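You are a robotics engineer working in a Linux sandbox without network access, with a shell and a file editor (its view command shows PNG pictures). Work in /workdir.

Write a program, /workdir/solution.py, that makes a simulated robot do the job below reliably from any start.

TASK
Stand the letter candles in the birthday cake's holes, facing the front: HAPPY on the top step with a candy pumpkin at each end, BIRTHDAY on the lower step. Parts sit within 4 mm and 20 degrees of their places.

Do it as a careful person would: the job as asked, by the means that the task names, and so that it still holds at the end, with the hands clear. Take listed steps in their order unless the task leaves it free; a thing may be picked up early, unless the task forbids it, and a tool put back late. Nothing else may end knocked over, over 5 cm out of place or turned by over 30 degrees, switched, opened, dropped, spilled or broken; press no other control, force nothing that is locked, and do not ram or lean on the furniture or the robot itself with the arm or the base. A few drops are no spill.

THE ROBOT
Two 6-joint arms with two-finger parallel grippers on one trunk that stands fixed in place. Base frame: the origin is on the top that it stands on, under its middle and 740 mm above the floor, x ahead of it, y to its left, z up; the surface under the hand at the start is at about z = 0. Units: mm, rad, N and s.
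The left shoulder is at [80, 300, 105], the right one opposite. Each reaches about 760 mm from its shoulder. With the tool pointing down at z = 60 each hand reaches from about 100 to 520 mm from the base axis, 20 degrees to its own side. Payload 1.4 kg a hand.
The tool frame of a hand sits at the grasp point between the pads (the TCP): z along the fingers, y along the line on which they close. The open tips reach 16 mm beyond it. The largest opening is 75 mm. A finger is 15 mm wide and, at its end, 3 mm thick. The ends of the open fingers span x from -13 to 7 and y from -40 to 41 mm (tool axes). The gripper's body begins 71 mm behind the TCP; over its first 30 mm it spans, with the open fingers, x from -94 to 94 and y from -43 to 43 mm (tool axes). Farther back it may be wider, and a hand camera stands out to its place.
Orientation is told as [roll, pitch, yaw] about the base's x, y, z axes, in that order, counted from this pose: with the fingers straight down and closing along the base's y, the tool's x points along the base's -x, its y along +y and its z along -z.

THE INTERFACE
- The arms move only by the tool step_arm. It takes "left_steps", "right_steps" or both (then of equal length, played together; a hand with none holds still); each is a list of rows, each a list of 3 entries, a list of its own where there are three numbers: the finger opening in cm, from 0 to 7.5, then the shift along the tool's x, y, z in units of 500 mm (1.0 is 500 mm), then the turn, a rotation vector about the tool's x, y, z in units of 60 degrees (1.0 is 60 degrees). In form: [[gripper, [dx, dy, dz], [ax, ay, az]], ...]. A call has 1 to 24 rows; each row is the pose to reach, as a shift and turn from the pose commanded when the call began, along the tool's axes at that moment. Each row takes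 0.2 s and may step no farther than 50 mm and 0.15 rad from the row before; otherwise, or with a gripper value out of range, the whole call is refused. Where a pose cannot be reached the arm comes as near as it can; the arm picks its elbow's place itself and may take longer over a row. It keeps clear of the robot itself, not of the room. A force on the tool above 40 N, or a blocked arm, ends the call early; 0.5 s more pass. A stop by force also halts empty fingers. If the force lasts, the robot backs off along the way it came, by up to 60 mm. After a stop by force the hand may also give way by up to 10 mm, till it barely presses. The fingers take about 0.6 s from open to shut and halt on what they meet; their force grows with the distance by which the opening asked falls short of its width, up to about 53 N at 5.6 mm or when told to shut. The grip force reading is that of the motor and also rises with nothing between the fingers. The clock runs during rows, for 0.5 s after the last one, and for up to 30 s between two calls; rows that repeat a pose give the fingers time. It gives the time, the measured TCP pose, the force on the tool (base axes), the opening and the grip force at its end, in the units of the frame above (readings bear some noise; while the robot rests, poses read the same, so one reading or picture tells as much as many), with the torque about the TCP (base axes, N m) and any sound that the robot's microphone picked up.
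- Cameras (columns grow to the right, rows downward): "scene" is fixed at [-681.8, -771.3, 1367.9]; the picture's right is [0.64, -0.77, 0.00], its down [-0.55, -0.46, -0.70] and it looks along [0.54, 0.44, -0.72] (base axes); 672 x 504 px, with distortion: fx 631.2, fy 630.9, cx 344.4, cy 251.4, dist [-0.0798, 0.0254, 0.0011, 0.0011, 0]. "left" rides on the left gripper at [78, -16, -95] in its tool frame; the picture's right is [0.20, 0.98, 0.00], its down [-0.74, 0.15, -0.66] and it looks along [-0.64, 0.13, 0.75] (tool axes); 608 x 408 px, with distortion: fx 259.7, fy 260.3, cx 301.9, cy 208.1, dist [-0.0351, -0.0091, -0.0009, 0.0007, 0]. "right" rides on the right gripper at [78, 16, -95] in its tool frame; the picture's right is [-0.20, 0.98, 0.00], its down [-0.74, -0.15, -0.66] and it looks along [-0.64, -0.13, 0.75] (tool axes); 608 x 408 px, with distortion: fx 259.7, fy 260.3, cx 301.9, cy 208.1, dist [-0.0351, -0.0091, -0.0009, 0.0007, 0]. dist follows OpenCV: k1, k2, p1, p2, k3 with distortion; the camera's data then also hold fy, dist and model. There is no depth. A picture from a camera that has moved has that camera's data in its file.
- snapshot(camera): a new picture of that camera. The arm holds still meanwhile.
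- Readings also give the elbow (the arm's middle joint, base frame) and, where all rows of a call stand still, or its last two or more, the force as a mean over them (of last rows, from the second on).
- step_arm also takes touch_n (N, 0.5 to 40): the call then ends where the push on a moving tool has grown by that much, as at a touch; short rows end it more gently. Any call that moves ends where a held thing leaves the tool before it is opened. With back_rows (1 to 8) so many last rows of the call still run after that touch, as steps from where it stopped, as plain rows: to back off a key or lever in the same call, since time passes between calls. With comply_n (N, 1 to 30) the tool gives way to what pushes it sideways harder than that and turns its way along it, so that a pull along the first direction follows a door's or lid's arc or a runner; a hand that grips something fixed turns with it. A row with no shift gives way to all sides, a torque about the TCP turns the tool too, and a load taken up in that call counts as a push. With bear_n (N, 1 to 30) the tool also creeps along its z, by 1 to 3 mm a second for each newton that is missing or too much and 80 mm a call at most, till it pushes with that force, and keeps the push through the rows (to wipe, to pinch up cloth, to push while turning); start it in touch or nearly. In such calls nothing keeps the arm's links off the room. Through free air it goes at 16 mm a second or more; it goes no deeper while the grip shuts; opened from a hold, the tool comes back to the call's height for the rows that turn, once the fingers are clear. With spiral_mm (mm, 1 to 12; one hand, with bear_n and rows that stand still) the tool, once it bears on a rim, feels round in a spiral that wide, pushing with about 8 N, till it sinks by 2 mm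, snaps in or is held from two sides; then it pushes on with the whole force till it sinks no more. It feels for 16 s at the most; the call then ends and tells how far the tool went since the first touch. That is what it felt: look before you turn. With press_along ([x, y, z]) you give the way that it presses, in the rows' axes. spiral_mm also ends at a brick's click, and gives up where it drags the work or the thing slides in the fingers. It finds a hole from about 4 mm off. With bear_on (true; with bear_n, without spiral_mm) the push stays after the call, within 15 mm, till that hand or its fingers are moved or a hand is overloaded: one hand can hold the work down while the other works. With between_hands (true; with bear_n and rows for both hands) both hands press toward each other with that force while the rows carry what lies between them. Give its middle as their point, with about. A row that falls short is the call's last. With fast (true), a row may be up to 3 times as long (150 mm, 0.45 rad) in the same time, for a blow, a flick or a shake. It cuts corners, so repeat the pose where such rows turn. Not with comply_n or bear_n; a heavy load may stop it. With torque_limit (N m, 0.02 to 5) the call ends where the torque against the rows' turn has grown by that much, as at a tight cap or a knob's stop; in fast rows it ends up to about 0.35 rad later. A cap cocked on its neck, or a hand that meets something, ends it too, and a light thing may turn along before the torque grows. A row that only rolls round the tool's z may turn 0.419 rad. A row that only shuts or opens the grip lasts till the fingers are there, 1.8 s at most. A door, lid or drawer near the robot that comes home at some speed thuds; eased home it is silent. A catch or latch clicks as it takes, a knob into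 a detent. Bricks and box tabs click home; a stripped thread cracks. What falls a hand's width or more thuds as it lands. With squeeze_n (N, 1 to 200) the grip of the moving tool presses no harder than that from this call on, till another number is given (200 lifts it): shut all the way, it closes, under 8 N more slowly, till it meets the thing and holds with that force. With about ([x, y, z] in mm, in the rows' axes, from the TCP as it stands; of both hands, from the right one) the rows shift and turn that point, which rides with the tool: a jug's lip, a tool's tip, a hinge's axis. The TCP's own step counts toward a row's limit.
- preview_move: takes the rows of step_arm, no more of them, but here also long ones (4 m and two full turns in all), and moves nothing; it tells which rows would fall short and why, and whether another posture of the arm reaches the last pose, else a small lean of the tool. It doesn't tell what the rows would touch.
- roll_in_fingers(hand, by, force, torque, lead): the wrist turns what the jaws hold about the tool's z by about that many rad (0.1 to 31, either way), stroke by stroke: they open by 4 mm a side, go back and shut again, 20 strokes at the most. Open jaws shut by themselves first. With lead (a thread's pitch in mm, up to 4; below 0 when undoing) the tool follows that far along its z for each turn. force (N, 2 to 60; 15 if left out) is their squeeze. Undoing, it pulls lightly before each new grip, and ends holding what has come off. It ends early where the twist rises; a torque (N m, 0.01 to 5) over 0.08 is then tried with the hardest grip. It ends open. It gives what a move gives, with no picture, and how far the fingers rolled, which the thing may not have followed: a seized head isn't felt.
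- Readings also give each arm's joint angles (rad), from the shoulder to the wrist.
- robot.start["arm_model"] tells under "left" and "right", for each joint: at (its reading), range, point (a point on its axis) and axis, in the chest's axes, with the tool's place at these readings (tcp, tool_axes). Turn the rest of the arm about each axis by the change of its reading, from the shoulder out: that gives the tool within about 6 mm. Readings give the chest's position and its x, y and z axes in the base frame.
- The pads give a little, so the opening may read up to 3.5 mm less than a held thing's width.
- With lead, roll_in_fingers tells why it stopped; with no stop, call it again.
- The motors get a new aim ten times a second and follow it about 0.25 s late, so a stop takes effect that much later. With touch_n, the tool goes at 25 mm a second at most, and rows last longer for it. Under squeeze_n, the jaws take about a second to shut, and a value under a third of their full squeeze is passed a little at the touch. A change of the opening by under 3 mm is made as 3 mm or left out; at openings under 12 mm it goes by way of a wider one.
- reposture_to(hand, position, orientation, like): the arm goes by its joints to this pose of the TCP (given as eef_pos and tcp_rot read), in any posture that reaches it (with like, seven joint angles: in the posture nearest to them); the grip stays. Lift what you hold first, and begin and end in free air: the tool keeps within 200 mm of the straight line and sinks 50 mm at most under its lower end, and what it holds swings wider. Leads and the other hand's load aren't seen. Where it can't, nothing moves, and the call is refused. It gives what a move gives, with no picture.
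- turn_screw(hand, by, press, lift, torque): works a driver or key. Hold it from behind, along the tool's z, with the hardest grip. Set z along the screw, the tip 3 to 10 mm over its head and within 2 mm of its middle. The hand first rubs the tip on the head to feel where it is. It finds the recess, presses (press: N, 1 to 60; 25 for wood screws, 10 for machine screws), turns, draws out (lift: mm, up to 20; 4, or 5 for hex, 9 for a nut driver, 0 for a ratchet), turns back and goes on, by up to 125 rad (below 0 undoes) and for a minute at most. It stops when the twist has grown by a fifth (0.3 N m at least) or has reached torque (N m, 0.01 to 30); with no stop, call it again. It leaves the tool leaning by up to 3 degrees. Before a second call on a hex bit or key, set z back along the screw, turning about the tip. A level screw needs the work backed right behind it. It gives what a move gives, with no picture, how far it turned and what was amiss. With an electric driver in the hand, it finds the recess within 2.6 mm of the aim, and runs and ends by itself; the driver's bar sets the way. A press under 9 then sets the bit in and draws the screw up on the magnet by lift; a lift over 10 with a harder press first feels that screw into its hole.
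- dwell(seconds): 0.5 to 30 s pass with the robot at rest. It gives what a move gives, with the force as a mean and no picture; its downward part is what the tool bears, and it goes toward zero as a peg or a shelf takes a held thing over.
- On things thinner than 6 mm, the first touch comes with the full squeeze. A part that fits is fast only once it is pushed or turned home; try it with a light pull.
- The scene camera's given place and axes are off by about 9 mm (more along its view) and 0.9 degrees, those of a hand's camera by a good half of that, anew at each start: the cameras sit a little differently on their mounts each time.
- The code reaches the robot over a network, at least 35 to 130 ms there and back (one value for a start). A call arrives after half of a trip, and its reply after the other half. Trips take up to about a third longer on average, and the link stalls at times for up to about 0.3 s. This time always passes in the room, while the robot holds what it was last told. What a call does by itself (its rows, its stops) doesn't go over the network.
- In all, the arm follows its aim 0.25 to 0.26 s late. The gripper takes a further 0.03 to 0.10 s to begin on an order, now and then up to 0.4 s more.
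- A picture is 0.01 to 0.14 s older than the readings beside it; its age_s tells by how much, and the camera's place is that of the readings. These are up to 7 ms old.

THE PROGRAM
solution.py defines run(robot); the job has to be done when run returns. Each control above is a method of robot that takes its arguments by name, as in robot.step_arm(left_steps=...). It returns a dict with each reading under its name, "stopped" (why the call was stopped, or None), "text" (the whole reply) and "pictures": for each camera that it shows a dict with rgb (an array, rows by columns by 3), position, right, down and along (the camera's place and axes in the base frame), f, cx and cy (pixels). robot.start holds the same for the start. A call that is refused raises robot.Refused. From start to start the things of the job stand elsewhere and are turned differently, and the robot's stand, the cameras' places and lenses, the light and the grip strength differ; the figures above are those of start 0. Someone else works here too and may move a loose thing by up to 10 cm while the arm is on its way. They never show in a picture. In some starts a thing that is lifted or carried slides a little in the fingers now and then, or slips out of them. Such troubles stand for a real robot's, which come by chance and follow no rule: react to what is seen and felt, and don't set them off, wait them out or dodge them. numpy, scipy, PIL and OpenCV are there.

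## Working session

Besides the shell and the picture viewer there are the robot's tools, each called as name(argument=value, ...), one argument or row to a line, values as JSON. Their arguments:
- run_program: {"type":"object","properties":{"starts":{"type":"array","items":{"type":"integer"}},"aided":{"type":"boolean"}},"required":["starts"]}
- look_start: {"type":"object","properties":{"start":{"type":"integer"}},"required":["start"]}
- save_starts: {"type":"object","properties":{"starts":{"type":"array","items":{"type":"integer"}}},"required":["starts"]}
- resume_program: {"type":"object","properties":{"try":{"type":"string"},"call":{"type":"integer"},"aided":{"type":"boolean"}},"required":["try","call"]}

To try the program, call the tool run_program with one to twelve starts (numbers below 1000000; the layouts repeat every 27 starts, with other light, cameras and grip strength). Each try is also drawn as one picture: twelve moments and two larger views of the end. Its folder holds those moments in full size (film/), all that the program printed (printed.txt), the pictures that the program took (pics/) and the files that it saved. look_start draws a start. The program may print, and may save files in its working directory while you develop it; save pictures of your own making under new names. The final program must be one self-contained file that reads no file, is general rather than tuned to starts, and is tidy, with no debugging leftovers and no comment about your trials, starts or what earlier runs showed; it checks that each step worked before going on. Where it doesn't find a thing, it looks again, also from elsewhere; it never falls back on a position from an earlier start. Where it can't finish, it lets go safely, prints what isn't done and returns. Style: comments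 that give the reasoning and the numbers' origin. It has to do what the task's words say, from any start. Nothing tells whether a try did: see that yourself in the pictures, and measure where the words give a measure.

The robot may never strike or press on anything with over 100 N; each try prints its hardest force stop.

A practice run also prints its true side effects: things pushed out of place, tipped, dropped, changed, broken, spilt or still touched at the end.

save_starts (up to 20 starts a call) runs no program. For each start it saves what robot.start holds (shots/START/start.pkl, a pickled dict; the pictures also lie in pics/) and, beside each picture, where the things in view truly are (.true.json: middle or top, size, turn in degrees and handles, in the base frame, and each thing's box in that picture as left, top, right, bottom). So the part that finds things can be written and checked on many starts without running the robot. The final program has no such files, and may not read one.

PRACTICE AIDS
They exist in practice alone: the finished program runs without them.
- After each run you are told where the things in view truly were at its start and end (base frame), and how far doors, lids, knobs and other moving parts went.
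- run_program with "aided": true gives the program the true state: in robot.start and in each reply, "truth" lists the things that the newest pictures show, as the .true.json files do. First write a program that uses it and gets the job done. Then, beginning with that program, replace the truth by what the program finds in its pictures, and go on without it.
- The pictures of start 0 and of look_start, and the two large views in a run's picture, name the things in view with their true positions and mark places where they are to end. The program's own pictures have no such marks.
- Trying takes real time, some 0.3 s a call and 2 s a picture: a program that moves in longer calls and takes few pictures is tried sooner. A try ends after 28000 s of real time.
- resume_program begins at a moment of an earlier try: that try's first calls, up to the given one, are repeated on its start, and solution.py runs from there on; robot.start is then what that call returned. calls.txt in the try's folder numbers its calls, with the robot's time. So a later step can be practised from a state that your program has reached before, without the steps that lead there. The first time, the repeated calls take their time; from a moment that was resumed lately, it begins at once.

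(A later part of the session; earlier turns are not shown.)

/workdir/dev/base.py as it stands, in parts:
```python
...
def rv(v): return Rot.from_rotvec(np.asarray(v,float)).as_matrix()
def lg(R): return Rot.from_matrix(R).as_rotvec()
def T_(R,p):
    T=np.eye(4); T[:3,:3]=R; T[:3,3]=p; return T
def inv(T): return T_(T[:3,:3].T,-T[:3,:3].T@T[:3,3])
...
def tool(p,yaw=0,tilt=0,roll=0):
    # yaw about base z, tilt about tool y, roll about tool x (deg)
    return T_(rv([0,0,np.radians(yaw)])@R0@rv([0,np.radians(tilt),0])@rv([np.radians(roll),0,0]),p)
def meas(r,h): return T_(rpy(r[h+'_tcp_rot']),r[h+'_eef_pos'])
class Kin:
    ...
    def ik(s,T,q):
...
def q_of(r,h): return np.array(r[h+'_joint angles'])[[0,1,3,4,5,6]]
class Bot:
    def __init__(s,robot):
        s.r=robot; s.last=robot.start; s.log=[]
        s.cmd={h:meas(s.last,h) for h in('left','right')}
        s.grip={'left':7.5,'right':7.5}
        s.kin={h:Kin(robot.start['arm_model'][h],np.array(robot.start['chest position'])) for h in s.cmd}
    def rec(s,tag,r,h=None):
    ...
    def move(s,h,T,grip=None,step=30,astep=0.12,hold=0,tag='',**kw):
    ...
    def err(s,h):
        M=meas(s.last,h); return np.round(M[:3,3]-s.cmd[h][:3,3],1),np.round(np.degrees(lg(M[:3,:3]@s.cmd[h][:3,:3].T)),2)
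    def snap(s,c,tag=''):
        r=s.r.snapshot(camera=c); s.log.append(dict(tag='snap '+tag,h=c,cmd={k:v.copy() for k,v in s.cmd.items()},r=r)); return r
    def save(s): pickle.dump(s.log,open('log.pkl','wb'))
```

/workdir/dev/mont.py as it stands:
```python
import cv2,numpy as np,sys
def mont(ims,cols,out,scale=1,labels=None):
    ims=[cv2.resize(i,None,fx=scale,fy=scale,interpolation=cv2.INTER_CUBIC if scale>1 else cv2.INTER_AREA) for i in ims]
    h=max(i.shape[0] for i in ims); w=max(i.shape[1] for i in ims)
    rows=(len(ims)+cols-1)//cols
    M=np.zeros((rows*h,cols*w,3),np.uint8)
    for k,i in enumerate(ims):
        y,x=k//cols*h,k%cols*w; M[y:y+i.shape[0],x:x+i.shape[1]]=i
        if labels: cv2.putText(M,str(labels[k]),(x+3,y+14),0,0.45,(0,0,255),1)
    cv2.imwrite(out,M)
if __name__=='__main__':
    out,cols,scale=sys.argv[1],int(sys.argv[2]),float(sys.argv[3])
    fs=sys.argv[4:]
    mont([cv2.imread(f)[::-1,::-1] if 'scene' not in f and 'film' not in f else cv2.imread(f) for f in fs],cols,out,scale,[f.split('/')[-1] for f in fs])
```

View /workdir/view/a.png

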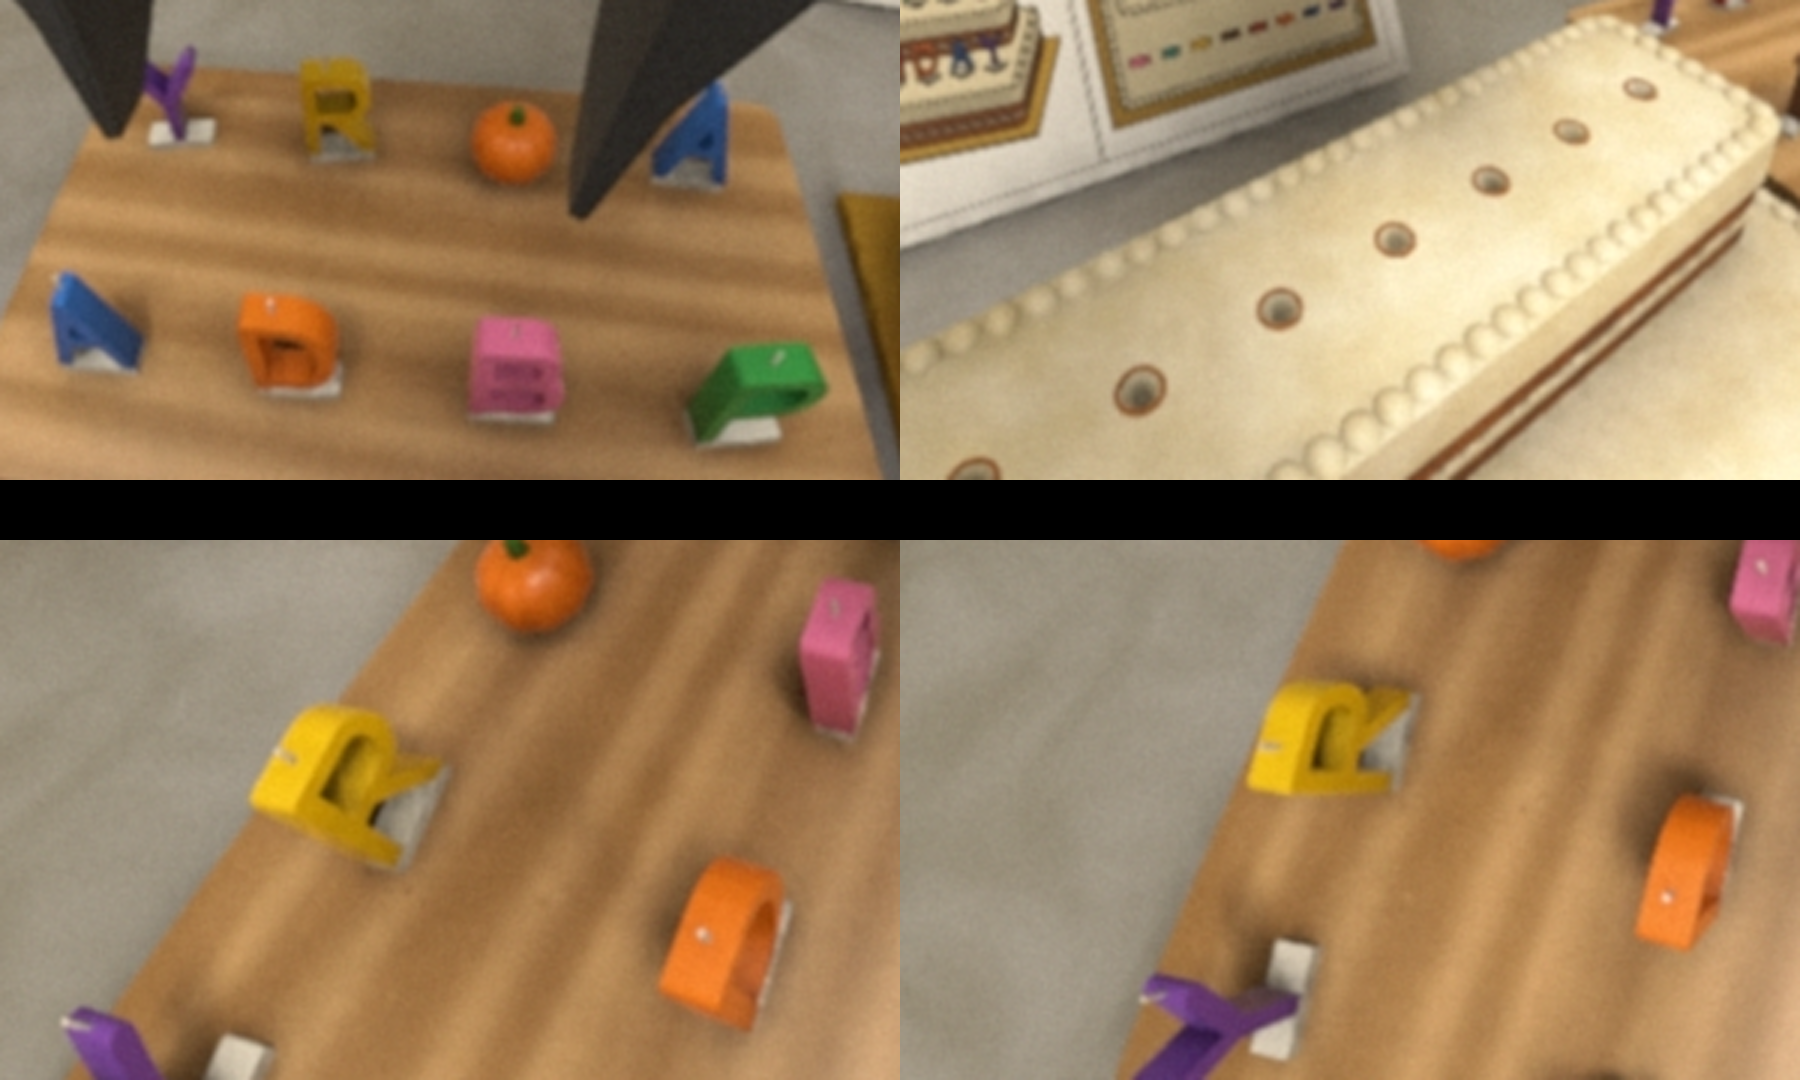

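```bash
cd /workdir; cat > dev/q.py <<'E'
import json,pickle,numpy as np,cv2
for s in range(40):
    T={}
    for c in ['scene','left','right']:
        for t in json.load(open(f'shots/{s}/pics/000_{c}.true.json'))['things']:
            T[(t['name'],tuple(t['centre']))]=t
    odd=[t for t in T.values() if t['tilt'] or t['foot_top_z'][0] not in (0,6)]
    d=pickle.load(open(f'shots/{s}/start.pkl','rb'))
    o=[]
    for c in ['left','right']:
        g=cv2.cvtColor(d['pictures'][c]['rgb'],cv2.COLOR_RGB2GRAY).astype(np.float32)
        m=lambda g:np.percentile(np.hypot(cv2.Sobel(g,-1,1,0),cv2.Sobel(g,-1,0,1)),99.5)
        p=d['pictures'][c]
        o.append(f"sh {m(g)/m(cv2.GaussianBlur(g,(0,0),2)):.2f} nz {np.median(np.abs(g-cv2.medianBlur(g,5))):.0f} mean {g.mean():.0f} f {p['f']:.0f} c {p['cx']:.0f},{p['cy']:.0f}")
    print(s,' | '.join(o),odd if odd else '')
E
python3 dev/q.py; python3 dev/mont.py view/a.png 4 0.75 shots/{1,2,7,9,12,21}/pics/000_{left,right}.png
```

```text
0 sh 1.90 nz 1 mean 134 f 260 c 302,208 | sh 2.66 nz 1 mean 123 f 260 c 302,208 
1 sh 2.49 nz 1 mean 123 f 260 c 302,208 | sh 2.54 nz 1 mean 129 f 260 c 302,208 [{'name': 'candy pumpkin', 'centre': [403.0, 349.0, 30.0], 'size': [26.0, 26.0, 49.0], 'yaw': 42.0, 'tilt': 1, 'foot_top_z': [5.0, 55.0]}]
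2 sh 2.38 nz 1 mean 120 f 260 c 302,208 | sh 2.16 nz 1 mean 125 f 260 c 302,208 
3 sh 2.67 nz 1 mean 132 f 260 c 302,208 | sh 2.91 nz 2 mean 142 f 260 c 302,208 
4 sh 2.77 nz 1 mean 141 f 260 c 302,208 | sh 2.18 nz 1 mean 123 f 260 c 302,208 
5 sh 2.44 nz 1 mean 133 f 260 c 302,208 | sh 2.68 nz 1 mean 122 f 260 c 302,208 
6 sh 2.41 nz 1 mean 124 f 260 c 302,208 | sh 2.64 nz 1 mean 124 f 260 c 302,208 
7 sh 2.27 nz 1 mean 125 f 260 c 302,208 | sh 2.68 nz 2 mean 112 f 260 c 302,208 
8 sh 2.09 nz 0 mean 125 f 260 c 302,208 | sh 1.95 nz 1 mean 149 f 260 c 302,208 
9 sh 2.03 nz 1 mean 126 f 260 c 302,208 | sh 2.11 nz 1 mean 125 f 260 c 302,208 
10 sh 2.58 nz 1 mean 123 f 260 c 302,208 | sh 1.80 nz 0 mean 130 f 260 c 302,208 
11 sh 1.95 nz 1 mean 150 f 260 c 302,208 | sh 2.06 nz 2 mean 128 f 260 c 302,208 
12 sh 2.56 nz 1 mean 132 f 260 c 302,208 | sh 2.11 nz 1 mean 129 f 260 c 302,208 
13 sh 2.22 nz 1 mean 125 f 260 c 302,208 | sh 2.00 nz 1 mean 129 f 260 c 302,208 
14 sh 2.37 nz 2 mean 123 f 260 c 302,208 | sh 2.97 nz 1 mean 125 f 260 c 302,208 
15 sh 2.44 nz 1 mean 134 f 260 c 302,208 | sh 2.87 nz 1 mean 124 f 260 c 302,208 
16 sh 2.51 nz 1 mean 124 f 260 c 302,208 | sh 1.83 nz 0 mean 129 f 260 c 302,208 
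17 sh 2.58 nz 1 mean 145 f 260 c 302,208 | sh 2.06 nz 0 mean 126 f 260 c 302,208 
18 sh 2.06 nz 1 mean 135 f 260 c 302,208 | sh 2.76 nz 1 mean 121 f 260 c 302,208 
19 sh 2.19 nz 1 mean 130 f 260 c 302,208 | sh 2.01 nz 0 mean 121 f 260 c 302,208 
20 sh 2.10 nz 2 mean 126 f 260 c 302,208 | sh 2.32 nz 1 mean 120 f 260 c 302,208 
21 sh 2.12 nz 1 mean 112 f 260 c 302,208 | sh 2.04 nz 0 mean 126 f 260 c 302,208 
22 sh 2.19 nz 1 mean 145 f 260 c 302,208 | sh 2.65 nz 1 mean 139 f 260 c 302,208 
23 sh 2.67 nz 1 mean 146 f 260 c 302,208 | sh 2.40 nz 1 mean 153 f 260 c 302,208 
24 sh 2.27 nz 2 mean 125 f 260 c 302,208 | sh 2.39 nz 1 mean 128 f 260 c 302,208 
25 sh 2.48 nz 1 mean 138 f 260 c 302,208 | sh 1.90 nz 1 mean 144 f 260 c 302,208 
26 sh 1.74 nz 1 mean 130 f 260 c 302,208 | sh 2.50 nz 1 mean 142 f 260 c 302,208 
27 sh 2.37 nz 1 mean 133 f 260 c 302,208 | sh 2.17 nz 1 mean 126 f 260 c 302,208 
28 sh 2.57 nz 1 mean 142 f 260 c 302,208 | sh 2.77 nz 1 mean 114 f 260 c 302,208 [{'name': 'candy pumpkin', 'centre': [403.0, 349.0, 30.0], 'size': [26.0, 26.0, 49.0], 'yaw': 42.0, 'tilt': 1, 'foot_top_z': [5.0, 55.0]}]
29 sh 2.85 nz 1 mean 135 f 260 c 302,208 | sh 1.80 nz 1 mean 129 f 260 c 302,208 
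30 sh 2.01 nz 0 mean 139 f 260 c 302,208 | sh 2.20 nz 1 mean 139 f 260 c 302,208 
31 sh 2.02 nz 1 mean 151 f 260 c 302,208 | sh 2.52 nz 1 mean 125 f 260 c 302,208 
32 sh 2.32 nz 1 mean 155 f 260 c 302,208 | sh 1.98 nz 1 mean 149 f 260 c 302,208 
33 sh 1.83 nz 1 mean 148 f 260 c 302,208 | sh 2.54 nz 1 mean 135 f 260 c 302,208 
34 sh 2.58 nz 1 mean 112 f 260 c 302,208 | sh 2.26 nz 1 mean 119 f 260 c 302,208 
35 sh 2.25 nz 1 mean 123 f 260 c 302,208 | sh 2.98 nz 2 mean 137 f 260 c 302,208 
36 sh 2.33 nz 1 mean 124 f 260 c 302,208 | sh 2.86 nz 1 mean 117 f 260 c 302,208 
37 sh 2.30 nz 1 mean 121 f 260 c 302,208 | sh 2.03 nz 1 mean 131 f 260 c 302,208 
38 sh 2.91 nz 1 mean 113 f 260 c 302,208 | sh 1.94 nz 0 mean 129 f 260 c 302,208 
39 sh 2.70 nz 1 mean 136 f 260 c 302,208 | sh 1.91 nz 1 mean 115 f 260 c 302,208 
```

View /workdir/view/a.png

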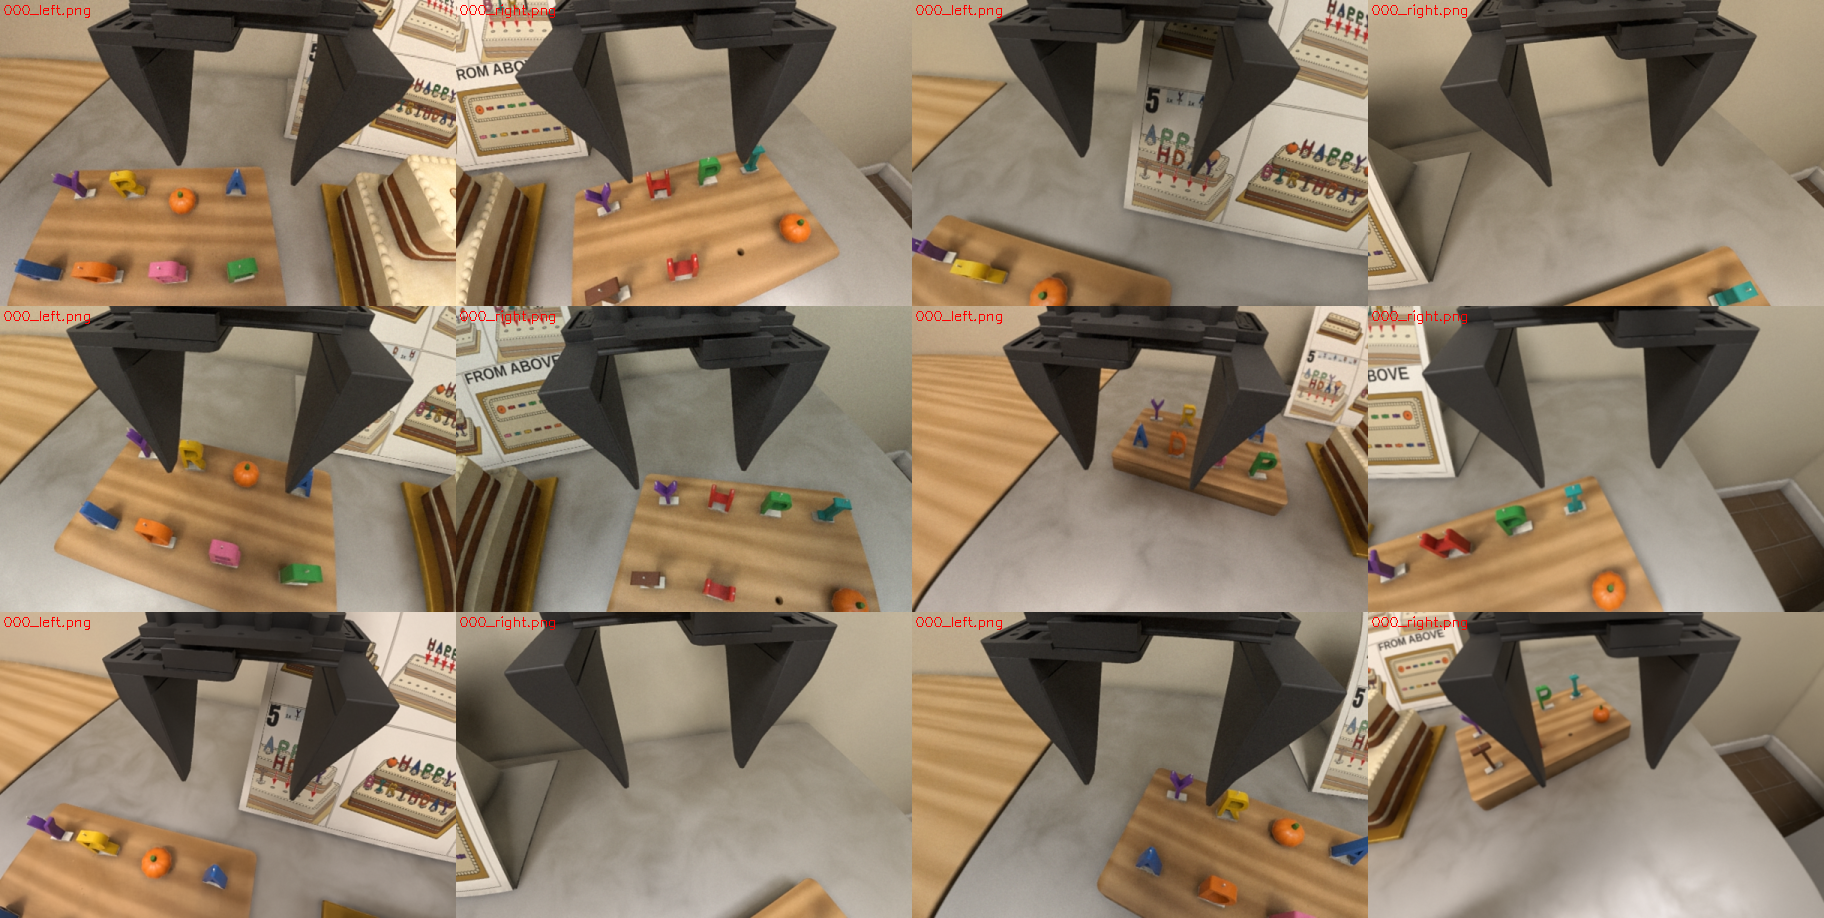

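```bash
cd /workdir; cat >> dev/base.py <<'E'
def go(b,h,T,fix=0,**kw):
    q=b.kin[h].ik(T,q_of(b.last,h))
    if q is None: print('no ik',h,np.round(T[:3,3])); return None
    r=b.move(h,T,**kw)
    for _ in range(fix):
        M=meas(r,h); C=b.cmd[h]
        r=b.move(h,T_(rv(0.8*lg(T[:3,:3]@M[:3,:3].T))@C[:3,:3],C[:3,3]+0.8*(T[:3,3]-M[:3,3])))
    return r
def shift(T,d): 
    T=T.copy(); T[:3,3]+=d; return T
E
cat > dev/e2.py <<'E'
def run(robot):
    b=Bot(robot)
    try:
        for h,sg in(('left',1),('right',-1)):
            go(b,h,tool([330,sg*480,230],sg*40,-15))
            for g in (7.5,5,2.5,0.9,0):
                b.move(h,b.cmd[h],grip=g,hold=4); b.snap(h,'finger')
            b.move(h,b.cmd[h],grip=7.5,hold=2)
        blocks={'left':([377.2,341.5],-85),'right':([359.,-301.5],-70)}
        for h,(c,yw) in blocks.items():
            Rb=rv([0,0,np.radians(yw)]); P=lambda u,v,z:np.r_[c,0]+Rb@[u,v,z]
            go(b,h,tool(P(0,0,170),yw+90,-25)); b.snap(h,'block')
            for v in(-40,40):
                for u in ((-84,-28,28,84) if v<0 else (84,28,-28,-84)):
                    if go(b,h,tool(P(u,v+15,100),yw+90,-42)): b.snap(h,'block')
            go(b,h,tool(P(0,0,130),yw+90,-20)); b.snap(h,'block')
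            sg=1 if h=='left' else -1
            for v in(-40,40):
              for u,tl in((-40,-10),(50,-35)):
                if go(b,h,tool(P(sg*u,v,105),yw+90-sg*90,tl)): b.snap(h,'block')
            go(b,h,tool(P(0,0,170),yw+90,-25))
        for h,sg in(('left',1),('right',-1)):
            for p,yw,tl in[([330,90,200],-50,-20),([380,40,170],-45,-30),([300,20,160],-60,-20),([280,0,150],-100,-20),([380,40,150],-10,-20),([300,40,150],-10,-5),([330,150,150],-70,-40),([330,70,150],-70,-10)]:
                p=np.array(p)*[1,sg,1]+[0,19,0]
                if go(b,h,tool(p,sg*yw,tl)): b.snap(h,'cake')
            go(b,h,tool([330,sg*300,200],0,-20))
        # pick B and show it
        h='left'; T=tool([339,311,55],-82,0)
        go(b,h,shift(T,[0,0,60]),grip=4.0,fix=1); b.snap(h,'pre')
        go(b,h,T,fix=2); b.snap(h,'at'); print(b.err(h))
        r=b.move(h,b.cmd[h],grip=0,hold=6,squeeze_n=20); print(r['left_width'],r['left_finger_force'],r['left_force']); b.snap(h,'closed')
        r=b.move(h,shift(b.cmd[h],[0,0,50]),step=10); print(r['left_width'],r['left_finger_force'],r['left_force']); b.snap(h,'lift')
        go(b,h,shift(b.cmd[h],[0,0,60]))
        go(b,h,tool([290,110,170],0,0)); b.snap(h,'held')
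        for p,yw,tl in[([290,50,150],90,-42),([290,60,170],90,-42),([290,40,190],70,-30)]:
            if go(b,'right',tool(p,yw,tl)): b.snap('right','show')
        go(b,'right',tool([290,-20,170],90,-42)); b.snap('right','show')
        go(b,h,tool([290,130,170],-90,0)); b.snap('right','show')
        go(b,h,tool([290,130,170],-45,0)); b.snap('right','show')
        b.snap('scene')
    finally: b.save(); print('\n'*3+' '*2500)
E
cat dev/base.py dev/e2.py > solution.py
```

```text
(no output)
```

run_program(
  starts=[3],
)

```text
start 3: the program ran to its end; ended at 147 s after 139 calls; force stops 0; side effects: candle b is still touched; picture: runs/005_start3/film.png
truly, at the start (base frame, mm): birthday cake middle [333.0, 19.0, 52.0], turned -23.0 degrees; candy pumpkin middle [419.0, 317.0, 31.0], turned -78.0 degrees; letter h candle middle [322.0, -290.0, 37.0], turned -79.0 degrees; letter a candle middle [331.0, 422.0, 37.0], turned -82.0 degrees; letter p candle middle [416.0, -314.0, 37.0], turned -74.0 degrees; letter p candle middle [344.0, 255.0, 37.0], turned -75.0 degrees; letter y candle middle [377.0, -209.0, 37.0], turned -63.0 degrees; candy pumpkin middle [361.0, -395.0, 31.0], turned -79.0 degrees; letter b candle middle [339.0, 311.0, 37.0], turned -82.0 degrees; letter i candle middle [436.0, -367.0, 37.0], turned -74.0 degrees; letter r candle middle [415.0, 373.0, 37.0], turned -75.0 degrees; letter t candle middle [302.0, -237.0, 37.0], turned -63.0 degrees; letter h candle middle [397.0, -262.0, 37.0], turned -79.0 degrees; letter d candle middle [335.0, 367.0, 37.0], turned -82.0 degrees; letter a candle middle [424.0, 261.0, 37.0], turned -89.0 degrees; letter y candle middle [410.0, 429.0, 37.0], turned -75.0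 degrees
truly, at the end (base frame, mm): birthday cake middle [333.0, 19.0, 52.0], turned -23.0 degrees; candy pumpkin middle [421.0, 317.0, 31.0], turned -78.0 degrees; letter h candle middle [322.0, -290.0, 37.0], turned -79.0 degrees; letter a candle middle [332.0, 422.0, 37.0], turned -82.0 degrees; letter p candle middle [416.0, -314.0, 37.0], turned -74.0 degrees; letter p candle middle [346.0, 255.0, 37.0], turned -75.0 degrees; letter y candle middle [377.0, -209.0, 37.0], turned -63.0 degrees; candy pumpkin middle [361.0, -395.0, 31.0], turned -79.0 degrees; letter b candle middle [289.0, 123.0, 150.0], turned -48.0 degrees; letter i candle middle [436.0, -367.0, 37.0], turned -74.0 degrees; letter r candle middle [416.0, 373.0, 37.0], turned -75.0 degrees; letter t candle middle [302.0, -237.0, 37.0], turned -63.0 degrees; letter h candle middle [397.0, -262.0, 37.0], turned -79.0 degrees; letter d candle middle [336.0, 366.0, 37.0], turned -82.0 degrees; letter a candle middle [425.0, 262.0, 37.0], turned -89.0 degrees; letter y candle middle [411.0, 429.0, 37.0], turned -75.0 degrees
```

```bash
cd /workdir; cat runs/005_start3/printed.txt | cut -c1-200; cat > dev/logs.py <<'E'
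import pickle,numpy as np,cv2,sys
from mont import mont
def load(run): return pickle.load(open(f'/workdir/runs/{run}/log.pkl','rb'))
def snaps(run,tag=None):
    L=load(run); out=[]; last=None
    for e in L:
        if e['tag'].startswith('snap'):
            if tag is None or e['tag'][5:] in tag: out.append(dict(tag=e['tag'][5:],h=e['h'],pic=e['r']['pictures'][e['h']],r=last,cmd=e['cmd']))
        else: last=e['r']
    return out
def bgr(s): return np.ascontiguousarray(s['pic']['rgb'][::-1,::-1,::-1])
E
cd dev; python3 -c "
from logs import *
S=snaps('005_start3',['pre','at','closed','lift','held','show'])
mont([bgr(s) for s in S[:-2]+S[-1:]][1:],3,'../view/a.png',1,[s['tag'] for s in S][1:])
"
```

```text
no ik right [ 335. -353.  105.]
no ik right [ 304. -268.  105.]
(array([-0.9, -1.3, -0.5]), array([-0.18,  0.13, -0.56]))
8.8 22.8 [-0.7, -0.9, 0.9]
8.8 22.8 [1.1, 0.4, -3.6]



                                                                                                                                                                                                        
```

View /workdir/view/a.png

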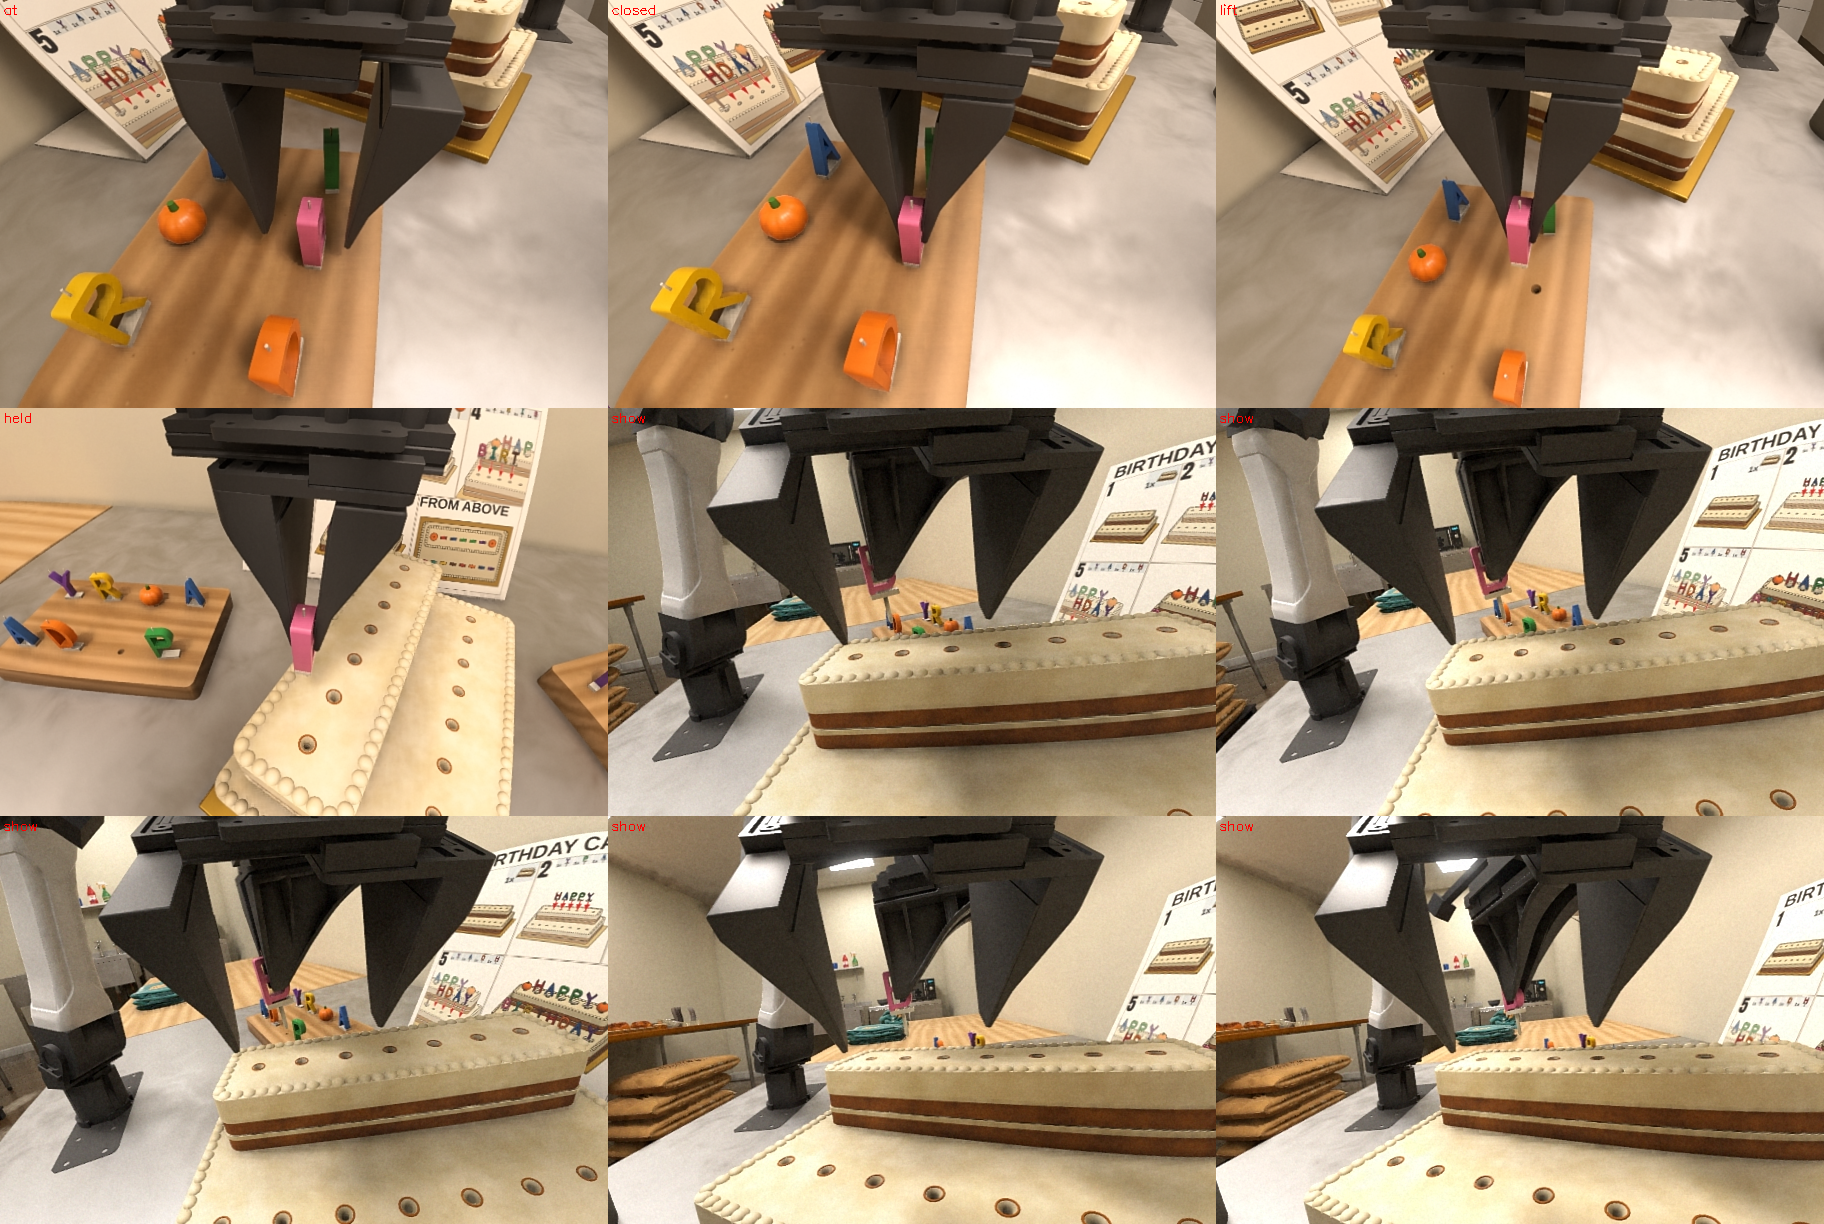

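```bash
cd /workdir/dev; python3 -c "
from logs import *
S=snaps('005_start3',['show']); H=snaps('005_start3',['held'])
mont([bgr(S[0])[110:240,220:330],bgr(S[3])[130:260,240:350],bgr(S[4])[130:260,240:350],bgr(H[0])[180:310,250:360]],4,'../view/a.png',4)
S=snaps('005_start3',['block'])
print(len(S))
S=S[1:9]+S[15:23]
mont([bgr(s)[220:400,200:420] for s in S],6,'../view/b.png',1.45)
"; fc-list | head -20; find / -name "*.ttf" 2>/dev/null | head
```

```text
26
```

View /workdir/view/a.png

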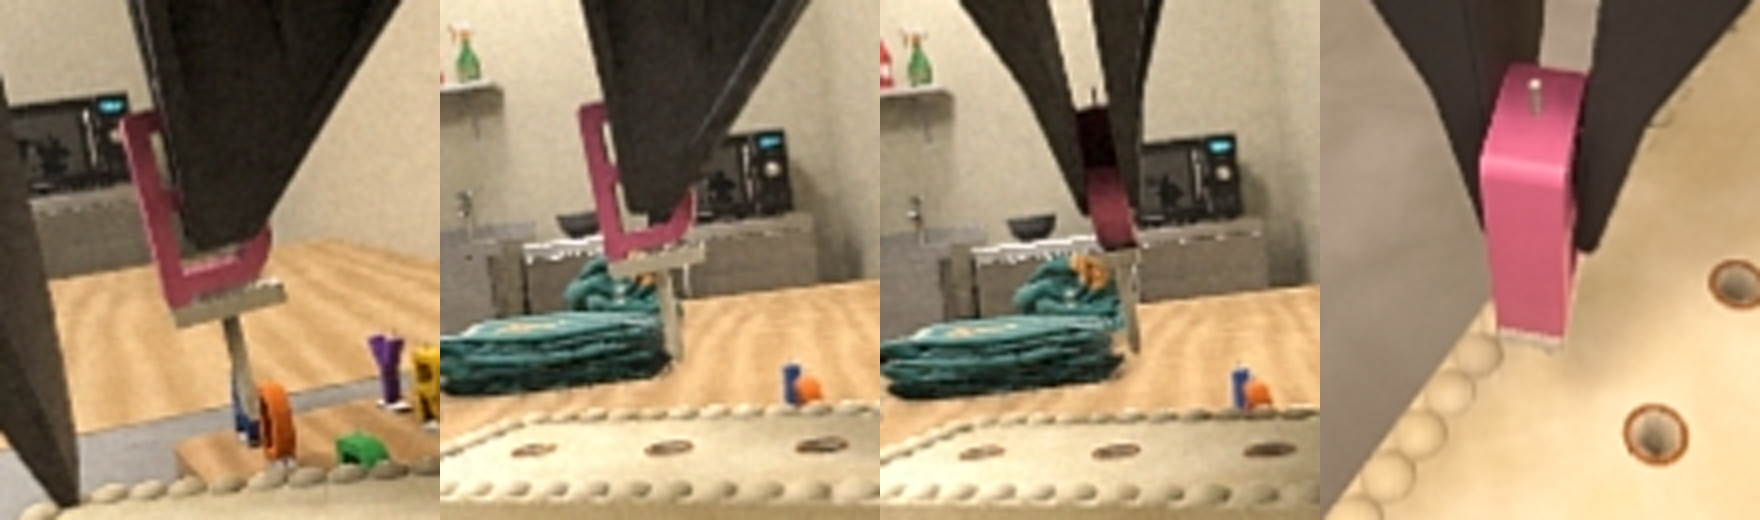

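View /workdir/view/b.png

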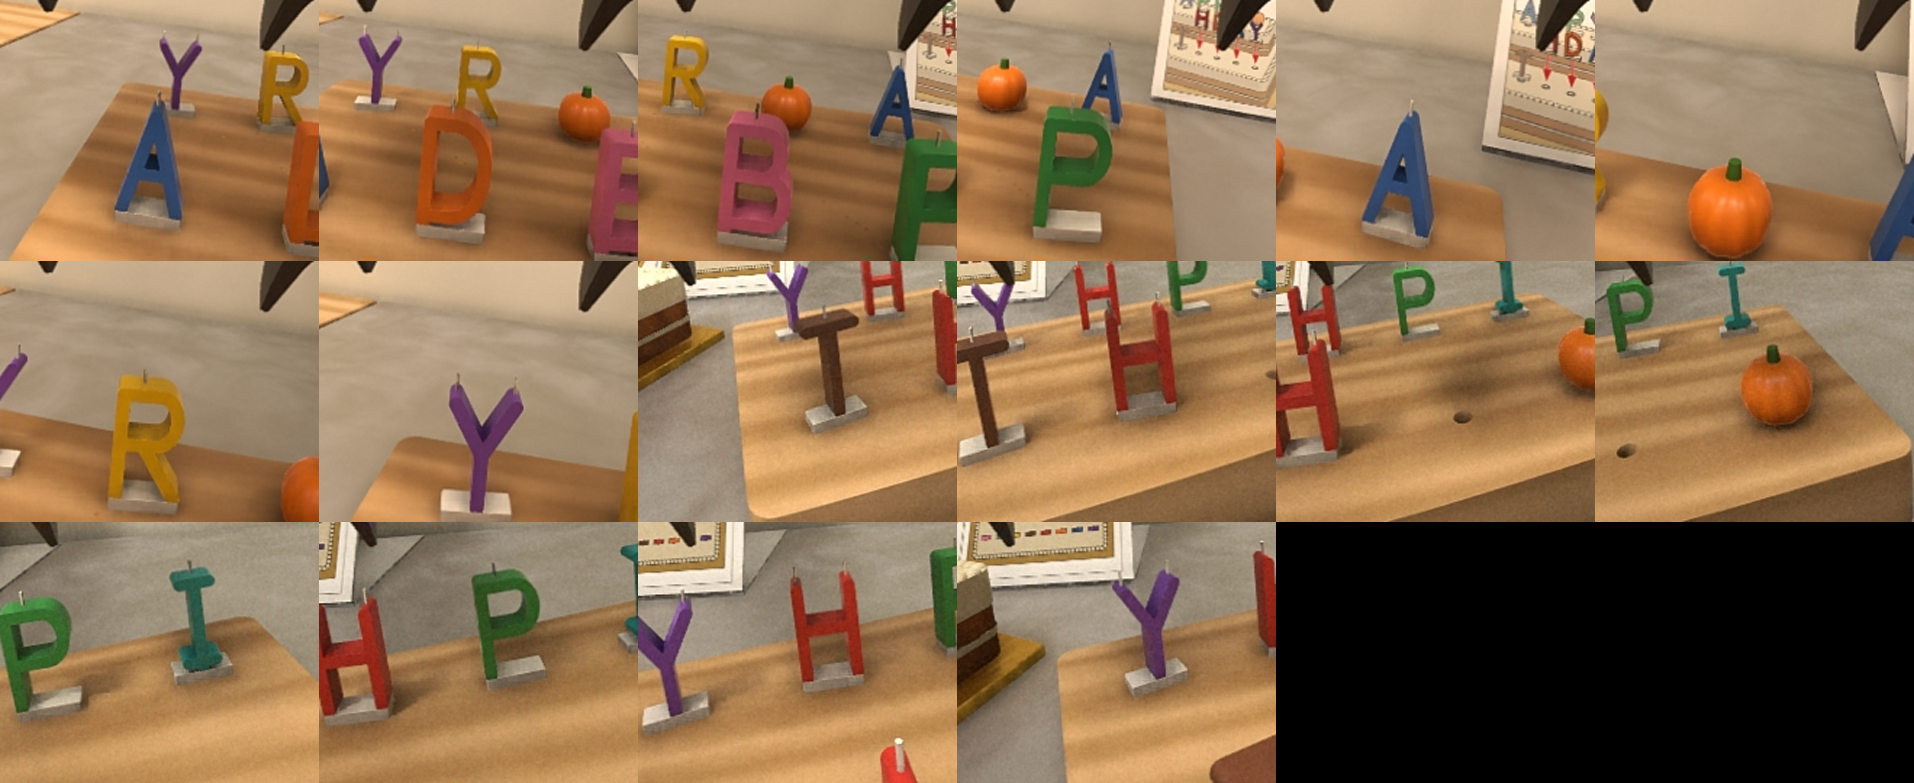

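```bash
cd /workdir/dev; cat > cam.py <<'E'
import numpy as np,cv2
from base import *
class Cam:
    def __init__(s,p):
        s.rgb=p['rgb']; s.h,s.w=s.rgb.shape[:2]
        R=np.array([p['right'],p['down'],p['along']]).T; u,_,v=np.linalg.svd(R)
        s.T=T_(u@v,p['position']); s.f=np.array([p['f'],p['fy']]); s.c=np.array([p['cx'],p['cy']]); s.d=np.array(p['dist'],float)
        s.K=np.array([[s.f[0],0,s.c[0]],[0,s.f[1],s.c[1]],[0,0,1]])
    def px(s,P):
        z=np.maximum(P[...,2],1e-3); x=P[...,0]/z; y=P[...,1]/z
        r=np.minimum(x*x+y*y,3.0); k1,k2,p1,p2,k3=s.d; g=1+r*(k1+r*(k2+r*k3))
        return np.stack([x*g+2*p1*x*y+p2*(r+2*x*x),y*g+p1*(r+2*y*y)+2*p2*x*y],-1)*s.f+s.c
    def ray(s,uv):
        n=cv2.undistortPointsIter(np.asarray(uv,float).reshape(-1,1,2),s.K,s.d,None,None,(3,30,1e-6)).reshape(-1,2)
        return np.c_[n,np.ones(len(n))]
def ap(T,P): return np.asarray(P)@T[:3,:3].T+T[:3,3]
def flat(x,y,yaw,z=0): return T_(rv([0,0,np.radians(yaw)]),[x,y,z])
def rect(cam,Tco,o,a,b,ra,rb,res):
    A,B=np.meshgrid(np.arange(ra[0],ra[1],res),np.arange(rb[1],rb[0],-res))
    P=np.array(o)+A[...,None]*np.array(a)+B[...,None]*np.array(b)
    uv=cam.px(ap(Tco,P)).astype(np.float32)
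    return cv2.remap(cam.rgb,uv[...,0],uv[...,1],cv2.INTER_CUBIC)
def grid(im,ra,rb,res,st):
    im=np.ascontiguousarray(im)
    for a in np.arange(np.ceil(ra[0]/st)*st,ra[1],st):
        x=int(round((a-ra[0])/res)); im[:,x]=im[:,x]*0.6; cv2.putText(im,f'{a:.0f}',(x+1,im.shape[0]-3),0,0.35,(0,0,255))
    for b in np.arange(np.ceil(rb[0]/st)*st,rb[1],st):
        y=min(int(round((rb[1]-b)/res)),im.shape[0]-1); im[y]=im[y]*0.6; cv2.putText(im,f'{b:.0f}',(1,y-1),0,0.35,(0,0,255))
    return im
E
python3 -c "
from logs import *; from cam import *
S=snaps('005_start3',['cake'])
mont([bgr(s) for s in S],4,'../view/a.png',0.75,list(range(16)))
ims=[]
for i in (0,8):
  c=Cam(S[i]['pic']); T=inv(c.T)@flat(333,19,-23)
  for z in (104,60):
    ims.append(grid(rect(c,T,[0,0,z],[1,0,0],[0,1,0],(-180,180),(-120,120),0.5)[...,::-1],(-180,180),(-120,120),0.5,20))
mont(ims,2,'../view/b.png')
"
```

```text
(no output)
```

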